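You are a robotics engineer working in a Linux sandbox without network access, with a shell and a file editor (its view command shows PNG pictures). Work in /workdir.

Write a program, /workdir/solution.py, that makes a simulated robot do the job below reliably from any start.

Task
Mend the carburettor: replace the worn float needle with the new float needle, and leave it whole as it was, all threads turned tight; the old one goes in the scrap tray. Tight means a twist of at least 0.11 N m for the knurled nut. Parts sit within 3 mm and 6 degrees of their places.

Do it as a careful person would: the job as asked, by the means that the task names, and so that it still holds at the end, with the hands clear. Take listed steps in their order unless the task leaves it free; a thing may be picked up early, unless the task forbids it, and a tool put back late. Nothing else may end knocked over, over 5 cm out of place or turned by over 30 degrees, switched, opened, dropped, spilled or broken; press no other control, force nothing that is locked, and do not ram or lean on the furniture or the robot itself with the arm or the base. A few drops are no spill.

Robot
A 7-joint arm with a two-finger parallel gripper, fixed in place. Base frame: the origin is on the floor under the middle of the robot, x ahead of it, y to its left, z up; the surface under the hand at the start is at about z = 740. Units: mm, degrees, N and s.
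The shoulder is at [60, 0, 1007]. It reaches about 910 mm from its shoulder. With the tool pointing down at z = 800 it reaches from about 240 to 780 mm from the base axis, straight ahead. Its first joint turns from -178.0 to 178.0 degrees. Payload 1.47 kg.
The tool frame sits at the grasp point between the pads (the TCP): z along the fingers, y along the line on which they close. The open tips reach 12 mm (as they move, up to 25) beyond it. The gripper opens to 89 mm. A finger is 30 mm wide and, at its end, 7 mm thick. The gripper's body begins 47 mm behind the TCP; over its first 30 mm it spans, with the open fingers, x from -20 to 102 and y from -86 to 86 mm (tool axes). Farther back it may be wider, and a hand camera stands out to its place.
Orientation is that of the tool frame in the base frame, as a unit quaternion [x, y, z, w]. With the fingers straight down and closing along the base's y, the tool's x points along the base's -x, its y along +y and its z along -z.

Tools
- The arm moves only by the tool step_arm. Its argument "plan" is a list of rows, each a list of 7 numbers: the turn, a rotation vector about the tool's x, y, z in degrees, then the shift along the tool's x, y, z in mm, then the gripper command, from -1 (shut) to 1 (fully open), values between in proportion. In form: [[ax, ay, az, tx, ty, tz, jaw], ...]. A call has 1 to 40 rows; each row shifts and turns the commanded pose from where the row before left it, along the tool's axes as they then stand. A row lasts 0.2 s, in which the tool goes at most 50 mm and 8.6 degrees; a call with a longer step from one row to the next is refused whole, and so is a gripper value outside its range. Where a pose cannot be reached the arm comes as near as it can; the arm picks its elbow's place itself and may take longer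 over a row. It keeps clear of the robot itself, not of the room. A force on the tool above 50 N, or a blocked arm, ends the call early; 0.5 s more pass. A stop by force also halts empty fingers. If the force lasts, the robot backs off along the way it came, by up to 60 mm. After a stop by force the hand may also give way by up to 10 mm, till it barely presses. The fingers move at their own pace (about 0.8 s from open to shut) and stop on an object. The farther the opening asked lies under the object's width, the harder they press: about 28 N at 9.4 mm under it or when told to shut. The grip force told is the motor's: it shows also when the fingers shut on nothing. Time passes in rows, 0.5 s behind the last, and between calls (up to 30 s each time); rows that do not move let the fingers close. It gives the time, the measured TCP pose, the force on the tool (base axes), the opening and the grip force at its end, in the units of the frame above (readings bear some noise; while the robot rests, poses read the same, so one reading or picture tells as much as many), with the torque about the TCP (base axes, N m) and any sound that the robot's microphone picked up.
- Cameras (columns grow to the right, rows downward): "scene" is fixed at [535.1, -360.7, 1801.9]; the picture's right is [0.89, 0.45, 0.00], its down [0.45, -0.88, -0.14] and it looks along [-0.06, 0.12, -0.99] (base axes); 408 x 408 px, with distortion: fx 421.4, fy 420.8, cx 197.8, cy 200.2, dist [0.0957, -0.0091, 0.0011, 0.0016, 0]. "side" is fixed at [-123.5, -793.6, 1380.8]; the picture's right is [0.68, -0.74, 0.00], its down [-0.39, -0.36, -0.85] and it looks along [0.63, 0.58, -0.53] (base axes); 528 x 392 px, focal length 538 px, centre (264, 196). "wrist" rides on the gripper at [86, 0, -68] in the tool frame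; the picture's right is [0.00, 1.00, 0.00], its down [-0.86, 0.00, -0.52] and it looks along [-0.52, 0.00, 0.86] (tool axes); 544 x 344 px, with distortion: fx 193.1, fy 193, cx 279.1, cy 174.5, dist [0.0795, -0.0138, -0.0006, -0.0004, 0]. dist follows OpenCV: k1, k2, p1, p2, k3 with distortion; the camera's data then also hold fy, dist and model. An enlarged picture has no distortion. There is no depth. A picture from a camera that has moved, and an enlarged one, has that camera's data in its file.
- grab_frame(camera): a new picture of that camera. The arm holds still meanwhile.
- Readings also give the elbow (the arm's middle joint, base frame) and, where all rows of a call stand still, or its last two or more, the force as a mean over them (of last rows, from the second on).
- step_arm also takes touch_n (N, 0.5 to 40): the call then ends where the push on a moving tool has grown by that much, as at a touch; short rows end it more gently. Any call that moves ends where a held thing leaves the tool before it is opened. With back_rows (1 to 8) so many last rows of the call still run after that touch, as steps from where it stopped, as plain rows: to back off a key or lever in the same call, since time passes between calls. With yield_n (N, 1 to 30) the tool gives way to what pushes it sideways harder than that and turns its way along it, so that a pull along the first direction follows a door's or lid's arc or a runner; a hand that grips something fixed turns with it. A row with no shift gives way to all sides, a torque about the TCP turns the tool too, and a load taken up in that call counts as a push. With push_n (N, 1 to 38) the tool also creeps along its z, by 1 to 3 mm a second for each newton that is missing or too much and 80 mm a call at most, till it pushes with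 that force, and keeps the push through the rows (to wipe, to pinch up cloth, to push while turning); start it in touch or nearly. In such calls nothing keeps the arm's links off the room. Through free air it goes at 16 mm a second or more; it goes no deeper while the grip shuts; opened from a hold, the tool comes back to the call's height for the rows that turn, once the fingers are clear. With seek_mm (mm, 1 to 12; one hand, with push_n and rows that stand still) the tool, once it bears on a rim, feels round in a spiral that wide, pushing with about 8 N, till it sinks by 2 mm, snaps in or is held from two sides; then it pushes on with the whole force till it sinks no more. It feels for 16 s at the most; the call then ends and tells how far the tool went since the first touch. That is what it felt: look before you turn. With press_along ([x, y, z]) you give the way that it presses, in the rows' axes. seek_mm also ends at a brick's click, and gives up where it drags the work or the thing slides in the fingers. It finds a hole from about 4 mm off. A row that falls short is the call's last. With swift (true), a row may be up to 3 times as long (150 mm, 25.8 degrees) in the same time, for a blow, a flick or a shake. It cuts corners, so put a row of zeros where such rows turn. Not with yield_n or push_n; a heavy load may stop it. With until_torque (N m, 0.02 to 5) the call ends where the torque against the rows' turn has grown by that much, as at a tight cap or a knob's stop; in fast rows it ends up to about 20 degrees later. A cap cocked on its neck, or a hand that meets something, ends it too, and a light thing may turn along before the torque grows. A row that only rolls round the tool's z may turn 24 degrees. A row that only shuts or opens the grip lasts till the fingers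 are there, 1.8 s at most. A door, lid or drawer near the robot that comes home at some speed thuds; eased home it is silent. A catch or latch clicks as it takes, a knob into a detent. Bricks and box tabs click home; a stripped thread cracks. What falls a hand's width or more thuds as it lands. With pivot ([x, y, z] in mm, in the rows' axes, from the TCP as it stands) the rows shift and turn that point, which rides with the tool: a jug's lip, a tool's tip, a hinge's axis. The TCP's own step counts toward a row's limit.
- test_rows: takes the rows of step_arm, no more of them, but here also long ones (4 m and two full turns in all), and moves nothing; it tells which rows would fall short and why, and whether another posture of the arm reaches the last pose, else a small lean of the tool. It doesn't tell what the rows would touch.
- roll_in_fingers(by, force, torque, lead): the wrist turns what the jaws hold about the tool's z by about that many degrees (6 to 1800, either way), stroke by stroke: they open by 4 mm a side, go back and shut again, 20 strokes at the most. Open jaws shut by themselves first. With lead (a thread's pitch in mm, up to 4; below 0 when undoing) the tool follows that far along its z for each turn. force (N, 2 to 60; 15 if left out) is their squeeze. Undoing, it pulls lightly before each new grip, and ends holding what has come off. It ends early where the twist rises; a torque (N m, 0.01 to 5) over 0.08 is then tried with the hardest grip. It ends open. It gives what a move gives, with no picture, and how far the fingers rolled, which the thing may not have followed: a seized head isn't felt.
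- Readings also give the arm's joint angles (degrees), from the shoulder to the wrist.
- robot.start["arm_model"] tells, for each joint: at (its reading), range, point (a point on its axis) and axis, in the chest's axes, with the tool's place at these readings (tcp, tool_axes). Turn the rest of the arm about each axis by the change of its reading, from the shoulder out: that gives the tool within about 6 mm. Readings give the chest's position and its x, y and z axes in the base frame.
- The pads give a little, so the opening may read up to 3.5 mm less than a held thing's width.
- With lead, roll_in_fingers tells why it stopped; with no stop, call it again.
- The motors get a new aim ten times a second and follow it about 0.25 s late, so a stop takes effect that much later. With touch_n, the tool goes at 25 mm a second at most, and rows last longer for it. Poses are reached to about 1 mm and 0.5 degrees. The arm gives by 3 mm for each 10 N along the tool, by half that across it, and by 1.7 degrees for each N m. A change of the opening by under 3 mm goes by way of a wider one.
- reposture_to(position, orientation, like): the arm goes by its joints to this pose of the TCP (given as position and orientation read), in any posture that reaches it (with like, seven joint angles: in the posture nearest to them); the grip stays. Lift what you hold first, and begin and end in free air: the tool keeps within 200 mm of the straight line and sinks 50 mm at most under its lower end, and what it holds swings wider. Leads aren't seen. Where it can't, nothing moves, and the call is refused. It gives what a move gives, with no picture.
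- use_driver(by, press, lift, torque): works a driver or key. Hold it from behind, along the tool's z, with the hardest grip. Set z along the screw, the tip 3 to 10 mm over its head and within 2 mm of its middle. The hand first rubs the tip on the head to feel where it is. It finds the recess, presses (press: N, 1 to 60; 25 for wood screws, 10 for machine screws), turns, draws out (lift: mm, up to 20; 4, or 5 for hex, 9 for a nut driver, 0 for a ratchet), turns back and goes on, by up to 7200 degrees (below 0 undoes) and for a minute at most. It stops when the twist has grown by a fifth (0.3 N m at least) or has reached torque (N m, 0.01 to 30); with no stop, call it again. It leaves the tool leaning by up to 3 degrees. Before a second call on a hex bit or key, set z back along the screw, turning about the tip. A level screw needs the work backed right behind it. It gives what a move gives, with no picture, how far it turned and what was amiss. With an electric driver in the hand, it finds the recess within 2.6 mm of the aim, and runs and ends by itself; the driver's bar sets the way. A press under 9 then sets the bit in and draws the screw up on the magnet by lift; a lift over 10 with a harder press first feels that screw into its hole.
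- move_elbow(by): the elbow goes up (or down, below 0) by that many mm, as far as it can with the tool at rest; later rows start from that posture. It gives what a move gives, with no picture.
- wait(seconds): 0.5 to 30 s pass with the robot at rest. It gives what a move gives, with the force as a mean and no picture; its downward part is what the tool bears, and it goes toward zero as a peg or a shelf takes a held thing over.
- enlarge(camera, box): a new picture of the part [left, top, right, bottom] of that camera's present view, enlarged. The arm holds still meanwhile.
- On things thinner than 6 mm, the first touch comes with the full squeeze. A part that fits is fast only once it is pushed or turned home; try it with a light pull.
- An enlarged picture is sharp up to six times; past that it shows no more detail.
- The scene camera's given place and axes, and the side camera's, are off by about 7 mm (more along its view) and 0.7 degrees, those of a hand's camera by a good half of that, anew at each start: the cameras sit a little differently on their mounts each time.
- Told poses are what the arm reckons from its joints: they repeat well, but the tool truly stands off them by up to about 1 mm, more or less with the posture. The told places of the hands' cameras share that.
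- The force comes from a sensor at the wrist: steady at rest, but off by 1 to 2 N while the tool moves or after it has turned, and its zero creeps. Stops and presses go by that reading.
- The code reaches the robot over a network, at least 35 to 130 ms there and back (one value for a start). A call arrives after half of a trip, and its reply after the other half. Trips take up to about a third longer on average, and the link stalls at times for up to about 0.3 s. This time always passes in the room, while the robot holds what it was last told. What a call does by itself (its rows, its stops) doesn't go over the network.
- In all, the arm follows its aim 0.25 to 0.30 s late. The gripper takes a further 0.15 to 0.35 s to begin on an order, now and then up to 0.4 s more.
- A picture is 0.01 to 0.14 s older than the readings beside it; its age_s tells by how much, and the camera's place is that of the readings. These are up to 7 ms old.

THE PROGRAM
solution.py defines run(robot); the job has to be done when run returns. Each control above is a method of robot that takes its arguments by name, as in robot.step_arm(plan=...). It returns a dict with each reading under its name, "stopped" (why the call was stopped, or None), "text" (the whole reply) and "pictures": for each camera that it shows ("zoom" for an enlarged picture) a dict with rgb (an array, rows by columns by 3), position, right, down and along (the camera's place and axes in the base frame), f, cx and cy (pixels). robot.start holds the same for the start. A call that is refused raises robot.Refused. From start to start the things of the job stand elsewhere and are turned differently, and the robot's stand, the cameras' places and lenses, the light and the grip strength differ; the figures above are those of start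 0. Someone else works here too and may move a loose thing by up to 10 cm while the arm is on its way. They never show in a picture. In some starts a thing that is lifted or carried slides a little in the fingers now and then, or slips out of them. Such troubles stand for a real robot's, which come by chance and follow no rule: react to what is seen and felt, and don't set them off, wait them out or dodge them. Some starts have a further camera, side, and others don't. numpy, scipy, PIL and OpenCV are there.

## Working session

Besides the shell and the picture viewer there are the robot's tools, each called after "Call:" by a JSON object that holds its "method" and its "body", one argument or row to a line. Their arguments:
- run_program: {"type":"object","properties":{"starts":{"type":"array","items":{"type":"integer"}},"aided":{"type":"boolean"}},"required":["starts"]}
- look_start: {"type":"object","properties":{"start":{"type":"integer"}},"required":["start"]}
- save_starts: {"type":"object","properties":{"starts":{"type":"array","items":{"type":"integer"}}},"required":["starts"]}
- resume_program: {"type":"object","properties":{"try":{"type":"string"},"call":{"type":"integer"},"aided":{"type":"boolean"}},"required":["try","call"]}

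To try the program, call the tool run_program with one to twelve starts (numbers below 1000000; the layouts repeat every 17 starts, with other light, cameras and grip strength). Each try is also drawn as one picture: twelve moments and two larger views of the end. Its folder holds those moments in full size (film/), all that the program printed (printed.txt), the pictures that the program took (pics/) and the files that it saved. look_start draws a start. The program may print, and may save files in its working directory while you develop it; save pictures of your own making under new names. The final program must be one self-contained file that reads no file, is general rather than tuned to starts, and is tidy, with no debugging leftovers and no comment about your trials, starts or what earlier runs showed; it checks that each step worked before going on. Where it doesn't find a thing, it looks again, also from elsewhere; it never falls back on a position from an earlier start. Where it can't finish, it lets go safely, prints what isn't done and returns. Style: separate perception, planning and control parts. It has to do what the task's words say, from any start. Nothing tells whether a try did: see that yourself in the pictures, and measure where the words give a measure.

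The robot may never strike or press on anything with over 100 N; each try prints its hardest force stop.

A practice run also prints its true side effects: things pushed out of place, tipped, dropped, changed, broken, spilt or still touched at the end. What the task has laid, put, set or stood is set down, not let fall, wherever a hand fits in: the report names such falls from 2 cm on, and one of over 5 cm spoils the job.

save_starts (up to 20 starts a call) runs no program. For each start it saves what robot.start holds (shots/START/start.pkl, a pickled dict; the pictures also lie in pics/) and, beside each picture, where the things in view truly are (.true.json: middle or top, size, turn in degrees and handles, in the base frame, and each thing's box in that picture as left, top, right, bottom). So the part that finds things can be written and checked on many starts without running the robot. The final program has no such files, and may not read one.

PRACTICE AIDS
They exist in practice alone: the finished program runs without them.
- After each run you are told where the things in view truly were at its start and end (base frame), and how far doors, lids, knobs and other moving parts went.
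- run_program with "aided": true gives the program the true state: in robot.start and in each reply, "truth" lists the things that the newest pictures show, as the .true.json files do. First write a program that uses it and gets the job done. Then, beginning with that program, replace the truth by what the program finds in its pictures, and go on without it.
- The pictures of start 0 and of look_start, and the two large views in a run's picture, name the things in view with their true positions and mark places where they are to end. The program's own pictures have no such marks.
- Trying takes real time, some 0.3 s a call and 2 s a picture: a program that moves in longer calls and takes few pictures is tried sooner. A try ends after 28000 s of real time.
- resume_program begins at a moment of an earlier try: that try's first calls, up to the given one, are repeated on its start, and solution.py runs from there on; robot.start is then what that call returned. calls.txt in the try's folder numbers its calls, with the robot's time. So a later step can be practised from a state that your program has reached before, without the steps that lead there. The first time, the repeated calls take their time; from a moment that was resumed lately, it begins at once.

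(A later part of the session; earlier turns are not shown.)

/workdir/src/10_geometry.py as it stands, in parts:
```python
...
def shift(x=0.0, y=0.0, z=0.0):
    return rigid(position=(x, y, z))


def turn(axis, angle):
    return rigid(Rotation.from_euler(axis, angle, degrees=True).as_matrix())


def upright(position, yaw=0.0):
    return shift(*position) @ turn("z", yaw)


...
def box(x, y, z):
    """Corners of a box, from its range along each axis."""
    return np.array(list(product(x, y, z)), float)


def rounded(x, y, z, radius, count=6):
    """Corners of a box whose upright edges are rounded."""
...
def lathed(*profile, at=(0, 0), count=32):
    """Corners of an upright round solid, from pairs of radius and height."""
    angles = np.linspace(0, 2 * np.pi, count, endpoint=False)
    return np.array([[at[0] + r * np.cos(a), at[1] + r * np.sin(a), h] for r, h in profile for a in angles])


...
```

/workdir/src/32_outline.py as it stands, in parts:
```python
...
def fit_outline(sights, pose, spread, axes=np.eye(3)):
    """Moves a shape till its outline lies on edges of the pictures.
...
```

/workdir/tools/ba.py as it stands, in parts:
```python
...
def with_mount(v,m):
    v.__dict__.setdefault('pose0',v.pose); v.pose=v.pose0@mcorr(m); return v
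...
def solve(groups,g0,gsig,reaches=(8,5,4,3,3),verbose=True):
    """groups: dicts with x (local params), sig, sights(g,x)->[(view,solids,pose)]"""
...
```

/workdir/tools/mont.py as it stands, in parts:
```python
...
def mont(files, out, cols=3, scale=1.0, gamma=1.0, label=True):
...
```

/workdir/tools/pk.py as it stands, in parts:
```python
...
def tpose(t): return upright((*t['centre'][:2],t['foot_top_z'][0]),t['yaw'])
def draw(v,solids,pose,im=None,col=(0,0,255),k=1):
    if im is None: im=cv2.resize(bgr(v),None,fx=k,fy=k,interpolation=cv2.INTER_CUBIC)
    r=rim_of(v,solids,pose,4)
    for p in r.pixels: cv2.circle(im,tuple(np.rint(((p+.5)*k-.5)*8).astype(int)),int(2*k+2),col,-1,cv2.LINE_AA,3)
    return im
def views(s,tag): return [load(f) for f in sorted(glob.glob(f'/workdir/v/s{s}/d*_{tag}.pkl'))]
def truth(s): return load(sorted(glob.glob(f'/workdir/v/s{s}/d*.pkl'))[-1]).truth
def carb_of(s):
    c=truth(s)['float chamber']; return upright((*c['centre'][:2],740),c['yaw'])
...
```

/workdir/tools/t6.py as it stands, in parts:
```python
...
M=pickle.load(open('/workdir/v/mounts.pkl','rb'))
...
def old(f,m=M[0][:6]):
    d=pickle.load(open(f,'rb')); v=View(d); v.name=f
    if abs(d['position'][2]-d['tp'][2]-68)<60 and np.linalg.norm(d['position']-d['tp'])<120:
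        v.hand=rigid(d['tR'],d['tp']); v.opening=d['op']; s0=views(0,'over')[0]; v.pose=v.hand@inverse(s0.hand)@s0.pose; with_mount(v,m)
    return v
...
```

View /workdir/v/a.png

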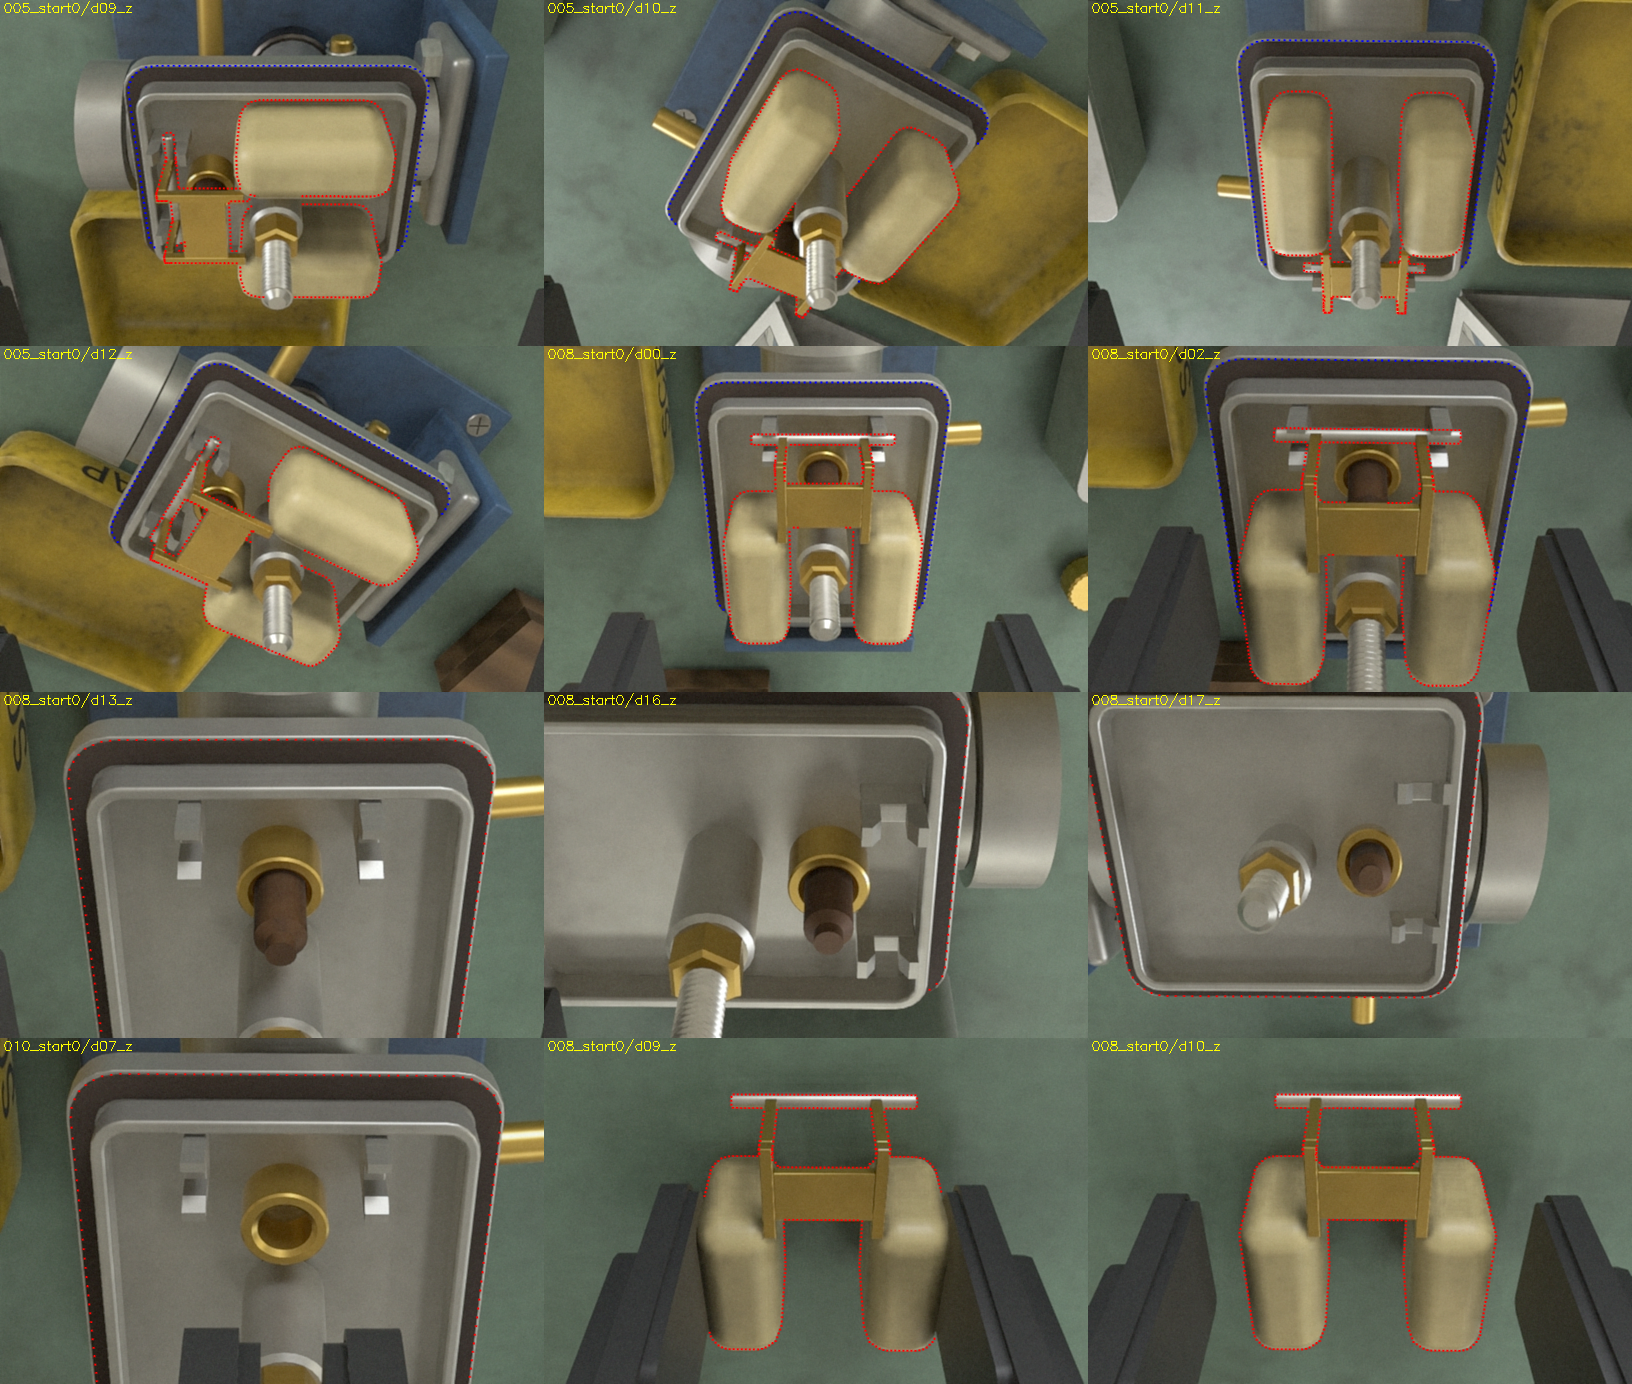

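```bash
cd /workdir; cat > tools/t8.py <<'EOF'
from t6 import *
C=carb_of(0)@upright((*M[0][6:8],0),M[0][8])
post=[Solid(lathed((5.5,0),(5.5,24),(4.5,31)),None),Solid(lathed((3,0),(3,41.5)),None)]
opened=[old(f) for f in ['runs/008_start0/d%02d_z.pkl'%i for i in (13,16,17)]+['runs/010_start0/d07_z.pkl','runs/010_start0/d00_z.pkl']]
withf=[old(f) for f in ['runs/005_start0/d%02d_z.pkl'%i for i in (9,10,11,12)]+['runs/008_start0/d00_z.pkl']]
def s1(g,x):
    P=C@shift(z=72); nd=Solid(lathed((3.5,8),(3.5,17),(2,20),at=(16,0)),None)
    seat=Solid(lathed((g['sr'],g['s0']),(g['sr'],g['s1']),at=(g['sx'],0)),WARM)
    lip=Solid(rounded((-g['lx'],g['lx']),(-g['ly'],g['ly']),(g['lz'],),g['lr']),LIGHT,False)
    hexa=Solid(lathed((g['hr'],g['h0']),(g['hr'],g['h1']),count=6),WARM); stud=Solid(lathed((g['tr'],g['h1']),(g['tr'],g['t1']-1),(g['tr']-.8,g['t1'])),LIGHT)
    out=[(v,[seat,lip]+post+([nd] if i!=3 else []),P) for i,v in enumerate(opened)]
    out+=[(opened[3],[Solid(lathed((g['br'],g['s1']),at=(g['sx'],0)),DARK,False)],P)]
    return out+[(v,[hexa,stud],P) for v in withf+opened[2:3]]
g0=dict(sr=5.7,s0=0,s1=8,sx=16,br=4,lx=31.5,ly=25.5,lz=5,lr=4,hr=5,h0=25,h1=29,tr=2.8,t1=41)
groups=[dict(x=np.zeros(1),sig=np.array([.1]),sights=s1)]
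g=solve(groups,g0,{k:2 for k in g0},reaches=(12,10,8,8,6,5,4,3,3),verbose=False); print({k:round(float(x),1) for k,x in g.items()})
ims=[draw(*x) for x in s1(g,0)][1:8]
def nshape(g): return [Solid(lathed((g['r0'],0),(g['r1'],g['z1'])),RED),Solid(lathed((g['r1'],g['z1']),(3.5,g['z2']),(3.5,g['z3']),(g['r4'],g['z4'])),RED),Solid(lathed((g['r4'],g['z4']),(g['r4'],g['L'])),RED)]
groups=[]
for s in (1,2,4,10,14):
    t=truth(s)['new float needle']; vs=[with_mount(v,M[s][:6]) for v in views(s,'needle')]
    if s==1: del vs[2]
    if s==14: del vs[3]
    def sights(g,x,t=t,vs=vs): return [(v,nshape(g),upright(np.r_[t['centre'][:2],743.5]+x[:3],t['yaw']+x[3])@turn('x',g['sg'])@shift(z=-10)) for v in vs]
    groups.append(dict(x=np.zeros(4),sig=np.array([1,1,1,2]),sights=sights))
g0=dict(r0=1,r1=2.8,z1=3.2,z2=4.2,z3=16.7,z4=17.7,r4=2,L=20,sg=90)
for G in groups:
    best=max((np.mean([fit_outline([(v,sh)],P,(1,1,0,0,0,2)).support for v,sh,P in G['sights'](dict(g0,sg=sg),G['x'])]),sg) for sg in(90,-90)); print(best)
    G['sights']=(lambda f,sg:lambda g,x:f(dict(g,sg=sg),x))(G['sights'],best[1])
del g0['sg']
g=solve(groups,g0,{},reaches=(8,6,5,4,3,3),verbose=False); print({k:round(float(x),1) for k,x in g.items()},[G['x'] for G in groups])
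ims+=[draw(*groups[1]['sights'](g,groups[1]['x'])[3])]
groups=[]
for s in range(0,17,2):
    C=carb_of(s)@upright((*M[s][6:8],0),M[s][8]); vs=[with_mount(v,M[s][:6]) for v in views(s,'carb')+views(s,'needle')]; b=with_mount(views(s,'block')[0],M[s][:6]); B=tpose(truth(s)['needle block'])
    ts=[with_mount(v,M[s][:6]) for v in views(s,'tile')]; Tr=tpose(truth(s)['scrap tray'])
    def sights(g,x,C=C,vs=vs,b=b,B=B,ts=ts,Tr=Tr):
        S=[Solid(box((g['x0'],g['x1']),(-g['y'],g['y']),(0,g['h'])),BLUE),Solid(box((g['f0'],g['f1']),(-g['fy'],g['fy']),(5,g['fh'])),BLUE),Solid(rounded((-36,36),(-30,30),(66,105),7),None),Solid(box((-50,50),(-18,18),(35,70)),None)]
        W=[Solid(box((-g['bx'],g['bx']),(-g['by'],g['by']),(0,20)),RED,False),Solid(lathed((g['hole'],20)),DARK,False)]
        Y=[Solid(rounded((-g['tx'],g['tx']),(-g['ty'],g['ty']),(25,),g['tr']),WARM)]
        return [(v,S,C) for v in vs]+[(b,W,B@upright((*x[:2],0),x[2]))]+[(v,Y,Tr@upright((*x[3:5],0),x[5])) for v in ts]
    groups.append(dict(x=np.zeros(6),sig=np.ones(6),sights=sights))
g0=dict(x0=-75,x1=54,y=40,h=6,f0=-56,f1=-50,fy=33,fh=70,bx=35,by=28,hole=4,tx=55,ty=42.5,tr=10)
g=solve(groups,g0,{k:3 for k in g0},reaches=(16,12,8,6,5,4,3),verbose=False); print({k:round(float(x),1) for k,x in g.items()})
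a=groups[2]['sights'](g,groups[2]['x']); ims+=[draw(*a[i]) for i in (1,2,7,12)]
mont(ims,'v/a.png',3)
EOF
time python3 tools/t8.py
```

```text
{'sr': 5.8, 's0': 0.3, 's1': 8.0, 'sx': 16.1, 'br': 3.6, 'lx': 32.1, 'ly': 26.1, 'lz': 5.8, 'lr': 5.1, 'hr': 5.2, 'h0': 22.9, 'h1': 28.3, 'tr': 2.9, 't1': 40.0}
(np.float64(0.5135249472233689), 90)
(np.float64(0.5358862529624451), -90)
(np.float64(0.48068587013458797), 90)
(np.float64(0.5121806089514312), 90)
(np.float64(0.5220685132024608), 90)
{'r0': 0.9, 'r1': 2.7, 'z1': 2.8, 'z2': 4.4, 'z3': 16.8, 'z4': 17.7, 'r4': 2.0, 'L': 20.1} [array([ 0.28,  0.14,  0.04, -0.06]), array([-0.49, -0.18, -0.28,  0.22]), array([-0.13,  0.09,  0.36, -0.12]), array([-0.06,  0.57,  0.1 ,  0.14]), array([ 0.38,  0.19,  0.15, -0.25])]
{'x0': -74.4, 'x1': 54.7, 'y': 39.8, 'h': 5.8, 'f0': -55.3, 'f1': -50.3, 'fy': 30.1, 'fh': 66.2, 'bx': 35.0, 'by': 28.1, 'hole': 3.7, 'tx': 56.5, 'ty': 43.3, 'tr': 14.7}
real	0m12.519s
user	0m12.064s
sys	0m0.468s
```

View /workdir/v/a.png

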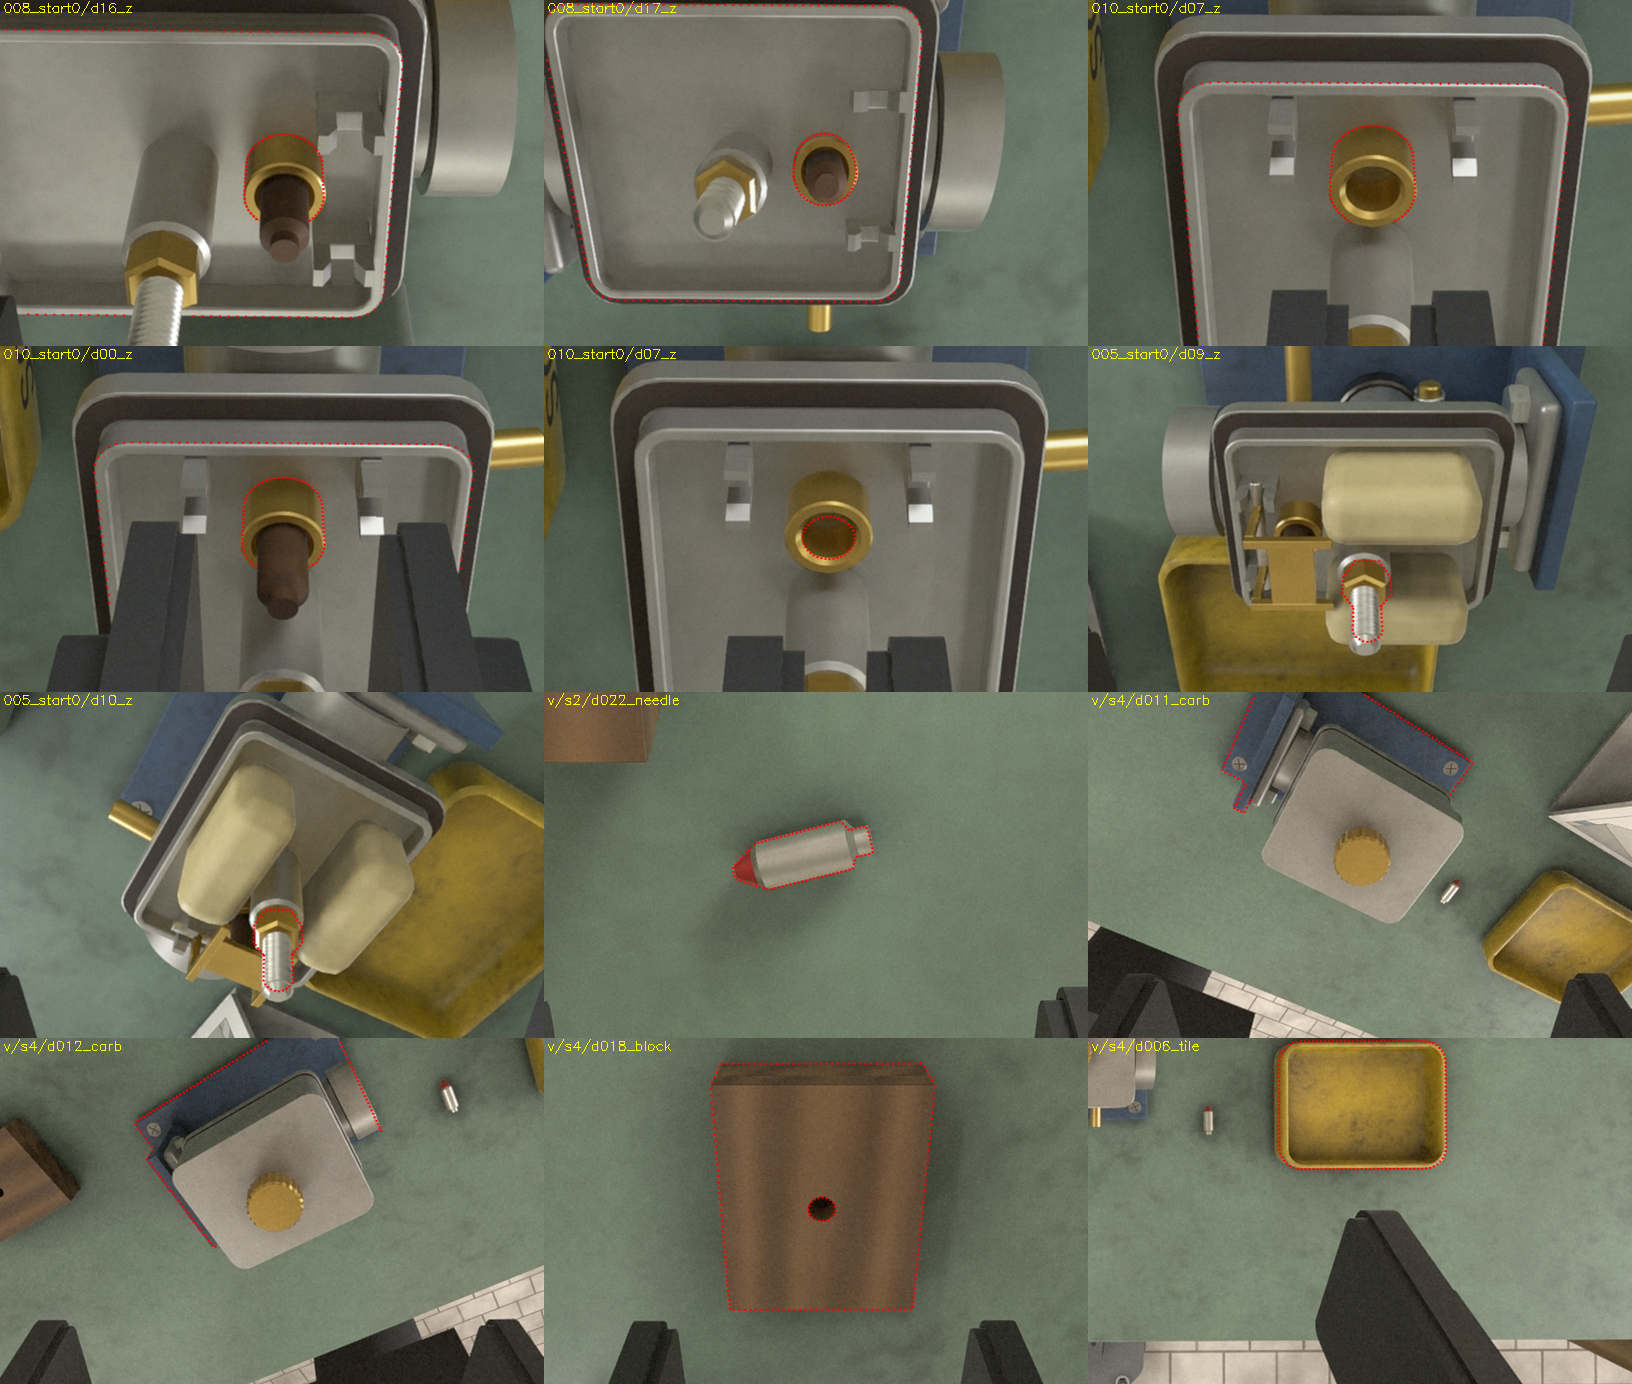

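```bash
cd /workdir && ls -la . src tools v | head -120
```

```text
.:
total 68
drwxr-xr-x 10 agent agent  4096 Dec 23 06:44 .
drwxr-xr-x 22 root  root   4096 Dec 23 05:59 ..
drwxr-xr-x  2 agent agent  4096 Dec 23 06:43 __pycache__
drwxr-xr-x  2 agent agent  4096 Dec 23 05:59 pics
drwxr-xr-x 31 agent agent  4096 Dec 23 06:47 runs
drwxr-xr-x 19 agent agent  4096 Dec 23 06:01 shots
-rw-r--r--  1 agent agent 22819 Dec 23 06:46 solution.py
drwxr-xr-x  2 agent agent  4096 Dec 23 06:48 src
drwxr-xr-x  3 agent agent  4096 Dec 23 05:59 start0
drwxr-xr-x  2 agent agent  4096 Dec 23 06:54 tools
drwxr-xr-x  2 agent agent  4096 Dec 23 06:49 v

src:
total 52
drwxr-xr-x  2 agent agent 4096 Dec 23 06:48 .
drwxr-xr-x 10 agent agent 4096 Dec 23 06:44 ..
-rw-r--r--  1 agent agent  541 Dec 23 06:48 00_head.py
-rw-r--r--  1 agent agent 3498 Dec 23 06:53 10_geometry.py
-rw-r--r--  1 agent agent 1211 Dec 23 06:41 20_parts.py
-rw-r--r--  1 agent agent 1138 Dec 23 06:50 22_shapes.py
-rw-r--r--  1 agent agent 4139 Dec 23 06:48 30_perception.py
-rw-r--r--  1 agent agent 5012 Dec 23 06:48 32_outline.py
-rw-r--r--  1 agent agent 7563 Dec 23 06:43 40_planning.py
-rw-r--r--  1 agent agent 2677 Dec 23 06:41 50_control.py

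tools:
total 88
drwxr-xr-x  2 agent agent 4096 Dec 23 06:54 .
drwxr-xr-x 10 agent agent 4096 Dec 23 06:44 ..
-rw-r--r--  1 agent agent 2683 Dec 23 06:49 ba.py
-rw-r--r--  1 agent agent 4995 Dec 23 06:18 devlib.py
-rwxr-xr-x  1 agent agent  152 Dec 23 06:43 exp.sh
-rw-r--r--  1 agent agent 1297 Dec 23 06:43 hook.py
-rw-r--r--  1 agent agent  497 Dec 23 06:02 lst.py
-rwxr-xr-x  1 agent agent   66 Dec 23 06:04 mk.sh
-rw-r--r--  1 agent agent  890 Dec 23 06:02 mont.py
-rw-r--r--  1 agent agent 1021 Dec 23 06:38 orth.py
-rw-r--r--  1 agent agent 1416 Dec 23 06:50 pk.py
-rw-r--r--  1 agent agent 1473 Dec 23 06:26 plane.py
-rw-r--r--  1 agent agent  735 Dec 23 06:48 t1.py
-rw-r--r--  1 agent agent 1330 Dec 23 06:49 t2.py
-rw-r--r--  1 agent agent 1327 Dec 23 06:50 t3.py
-rw-r--r--  1 agent agent  783 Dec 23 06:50 t4.py
-rw-r--r--  1 agent agent 1462 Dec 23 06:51 t5.py
-rw-r--r--  1 agent agent 1527 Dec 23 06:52 t6.py
-rw-r--r--  1 agent agent 2256 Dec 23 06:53 t7.py
-rw-r--r--  1 agent agent 3839 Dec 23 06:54 t8.py
-rw-r--r--  1 agent agent  964 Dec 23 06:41 t_kin.py

v:
total 8748
drwxr-xr-x  2 agent agent    4096 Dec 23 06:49 .
drwxr-xr-x 10 agent agent    4096 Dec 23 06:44 ..
-rw-r--r--  1 agent agent 3288996 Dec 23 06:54 a.png
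-rw-r--r--  1 agent agent 2173293 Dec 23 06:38 b.png
-rw-r--r--  1 agent agent    1890 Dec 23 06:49 mounts.pkl
lrwxrwxrwx  1 agent agent      18 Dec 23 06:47 s0 -> ../runs/014_start0
lrwxrwxrwx  1 agent agent      18 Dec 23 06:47 s1 -> ../runs/016_start1
lrwxrwxrwx  1 agent agent      19 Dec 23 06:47 s10 -> ../runs/016_start10
lrwxrwxrwx  1 agent agent      19 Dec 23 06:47 s11 -> ../runs/016_start11
lrwxrwxrwx  1 agent agent      19 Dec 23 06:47 s12 -> ../runs/016_start12
lrwxrwxrwx  1 agent agent      19 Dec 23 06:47 s13 -> ../runs/016_start13
lrwxrwxrwx  1 agent agent      19 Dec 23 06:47 s14 -> ../runs/016_start14
lrwxrwxrwx  1 agent agent      19 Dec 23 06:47 s15 -> ../runs/016_start15
lrwxrwxrwx  1 agent agent      19 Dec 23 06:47 s16 -> ../runs/016_start16
lrwxrwxrwx  1 agent agent      18 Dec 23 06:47 s2 -> ../runs/015_start2
lrwxrwxrwx  1 agent agent      18 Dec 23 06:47 s3 -> ../runs/015_start3
lrwxrwxrwx  1 agent agent      18 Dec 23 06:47 s4 -> ../runs/015_start4
lrwxrwxrwx  1 agent agent      18 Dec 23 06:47 s5 -> ../runs/015_start5
lrwxrwxrwx  1 agent agent      18 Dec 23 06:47 s6 -> ../runs/016_start6
lrwxrwxrwx  1 agent agent      18 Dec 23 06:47 s7 -> ../runs/014_start7
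lrwxrwxrwx  1 agent agent      18 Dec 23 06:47 s8 -> ../runs/015_start8
lrwxrwxrwx  1 agent agent      18 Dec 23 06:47 s9 -> ../runs/016_start9
-rw-r--r--  1 agent agent 2052749 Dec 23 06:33 scenes.png
-rw-r--r--  1 agent agent 1423573 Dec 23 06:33 scenes2.png
```

```bash
cd /workdir && cat src/00_head.py src/10_geometry.py src/20_parts.py src/22_shapes.py
```

```text
"""Replace the worn float needle of the carburettor.

The file has five parts: geometry, what is known about the parts, perception, planning, control, and
then the job itself.  Lengths are in mm and angles in degrees; a pose is a 4 x 4 matrix.
"""
from collections import namedtuple
from functools import cached_property, lru_cache
from itertools import product

import cv2
import numpy as np
from scipy.spatial import ConvexHull
from scipy.spatial.transform import Rotation


class Trouble(Exception):
    """A step could not be done."""


# ======================================================================================================
# Geometry
# ======================================================================================================

def wrap(angle, period=360.0):
    return (angle + period / 2) % period - period / 2


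def rigid(rotation=np.eye(3), position=(0, 0, 0)):
    pose = np.eye(4)
    pose[:3, :3] = rotation
    pose[:3, 3] = position
    return pose


def shift(x=0.0, y=0.0, z=0.0):
    return rigid(position=(x, y, z))


def turn(axis, angle):
    return rigid(Rotation.from_euler(axis, angle, degrees=True).as_matrix())


def upright(position, yaw=0.0):
    return shift(*position) @ turn("z", yaw)


def inverse(pose):
    return rigid(pose[:3, :3].T, -pose[:3, :3].T @ pose[:3, 3])


def carry(pose, points):
    return np.asarray(points, float) @ pose[:3, :3].T + pose[:3, 3]


def place_of(pose):
    return pose[:3, 3].copy()


def bearing(vector):
    return float(np.degrees(np.arctan2(vector[1], vector[0])))


def yaw_of(pose):
    return bearing(pose[:3, 0])


def angle_between(one, other):
    return float(np.degrees(Rotation.from_matrix(one[:3, :3].T @ other[:3, :3]).magnitude()))


def distance(one, other):
    return float(np.linalg.norm(one[:3, 3] - other[:3, 3]))


def hand_pose(position, yaw, tilt=0.0):
    """The tool pointing down, its camera side toward `yaw`; a positive tilt raises the camera."""
    return upright(position, yaw) @ turn("x", 180) @ turn("y", tilt)


def hand_angles(pose):
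    """Yaw and tilt of a hand whose fingers close along a level line."""
    yaw = bearing(pose[:3, 1]) + 90
    return wrap(yaw), float(np.degrees(np.arctan2(pose[2, 0], -pose[2, 2])))


def box(x, y, z):
    """Corners of a box, from its range along each axis."""
    return np.array(list(product(x, y, z)), float)


def rounded(x, y, z, radius, count=6):
    """Corners of a box whose upright edges are rounded."""
    points = []
    for quarter, (cx, cy) in enumerate([(x[1], y[1]), (x[0], y[1]), (x[0], y[0]), (x[1], y[0])]):
        middle = np.radians(90 * quarter + 45)
        centre = np.array([cx, cy]) - radius * np.sign([np.cos(middle), np.sin(middle)])
        for angle in np.radians(90 * quarter + np.linspace(0, 90, count)):
            points += [[*(centre + radius * np.array([np.cos(angle), np.sin(angle)])), h] for h in z]
    return np.array(points)


def lathed(*profile, at=(0, 0), count=32):
    """Corners of an upright round solid, from pairs of radius and height."""
    angles = np.linspace(0, 2 * np.pi, count, endpoint=False)
    return np.array([[at[0] + r * np.cos(a), at[1] + r * np.sin(a), h] for r, h in profile for a in angles])


def skin(corners, spacing):
    """Points spread over the faces of the box round these corners."""
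    low, high = corners.min(0), corners.max(0)
    axes = [np.linspace(a, b, max(2, int(np.ceil((b - a) / spacing)) + 1)) for a, b in zip(low, high)]
    grid = np.stack(np.meshgrid(*axes), -1).reshape(-1, 3)
    return grid[(np.isclose(grid, low) | np.isclose(grid, high)).any(1)]


def pebble(x, y, z, radius):
    """Corners of a box with all its edges rounded."""
    rings = []
    for angle in np.radians([0, 30, 60, 90]):
        inset, rise = radius * (1 - np.cos(angle)), radius * (1 - np.sin(angle))
        rings.append(rounded((x[0] + inset, x[1] - inset), (y[0] + inset, y[1] - inset),
                             (z[0] + rise, z[1] - rise), radius - inset, 4))
    return np.vstack(rings)


# ======================================================================================================
# The parts and the hand
# ======================================================================================================
# Each thing has its origin under its middle.  The carburettor's lies on the bench under the stud, with
# x toward its mouth; chamber and float have the same axes when they are fitted.

BENCH = 740.0
SHOULDER = np.array([60.0, 0.0, 1007.0])
FULL_OPENING = 89.0

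CARB_BULK = [box((-75, 57), (-42, 42), (0, 7)), box((-60, -40), (-36, 36), (0, 80)),
             box((-45, 58), (-22, 22), (0, 72)), box((-38, 38), (-32, 32), (64, 80)),
             box((-30, 25), (-45, 0), (40, 66))]
CHAMBER_BULK = [box((-35, 35), (-29, 29), (0, 35))]
NUT_BULK = [box((-11, 11), (-11, 11), (0, 14))]
BLOCK_BULK = [box((-35, 35), (-28, 28), (0, 20))]
TRAY_BULK = [box((-55, 55), (-42.5, 42.5), (0, 25))]
LEAFLET_BULK = [np.array([[x, y, z] for x in (-210, 210) for y, z in ((-97, 0), (97, 0), (0, 266))], float)]


def tip_reach(opening):
    """How far the finger tips reach beyond the TCP: they swing on 55 mm links."""
    return float(np.sqrt(55.0 ** 2 - (opening / 2 - 9.0) ** 2) - 30.0)


# What the cameras look for: convex solids, each with a cue.  A cue weighs the logarithms of red, green
# and blue so that the sum is higher inside the solid's outline than outside; ANY takes every edge.
Solid = namedtuple("Solid", "corners cue opaque", defaults=(True,))
WARM, RED, BLUE = (5, 0, -5), (12, -12, 0), (-5, 0, 5)
DARK, LIGHT, ANY = (-1.5, -1.5, -1.5), (1.5, 1.5, 1.5), (0, 0, 0)

NUT_SHAPE = [Solid(lathed((10.9, 4.2), (10.9, 13.2), (10.2, 14.0)), WARM)]
CHAMBER_SHAPE = [Solid(rounded((-35, 35), (-29, 29), (33.1,), 7), ANY, False)]


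def finger_shape(opening, cue=None):
    half, tip = opening / 2, tip_reach(opening)
    solids = []
    for side in (-1, 1):
        def slab(width, inner, outer, start, end, radius):
            corners = rounded((-width, width), (tip - start, tip - end), (half + inner, half + outer), radius, 4)
            return corners[:, [0, 2, 1]] * (1, side, 1)
        solids += [Solid(slab(14.5, 0, 2.5, 33, 1.4, 2.2), cue), Solid(slab(16, 2, 6.9, 35, 0.7, 2.7), cue),
                   Solid(slab(8, 6, 13.9, 45, 10.7, 1), cue), Solid(slab(17, -2, 30, 70, 29, 1), None)]
    return solids
```

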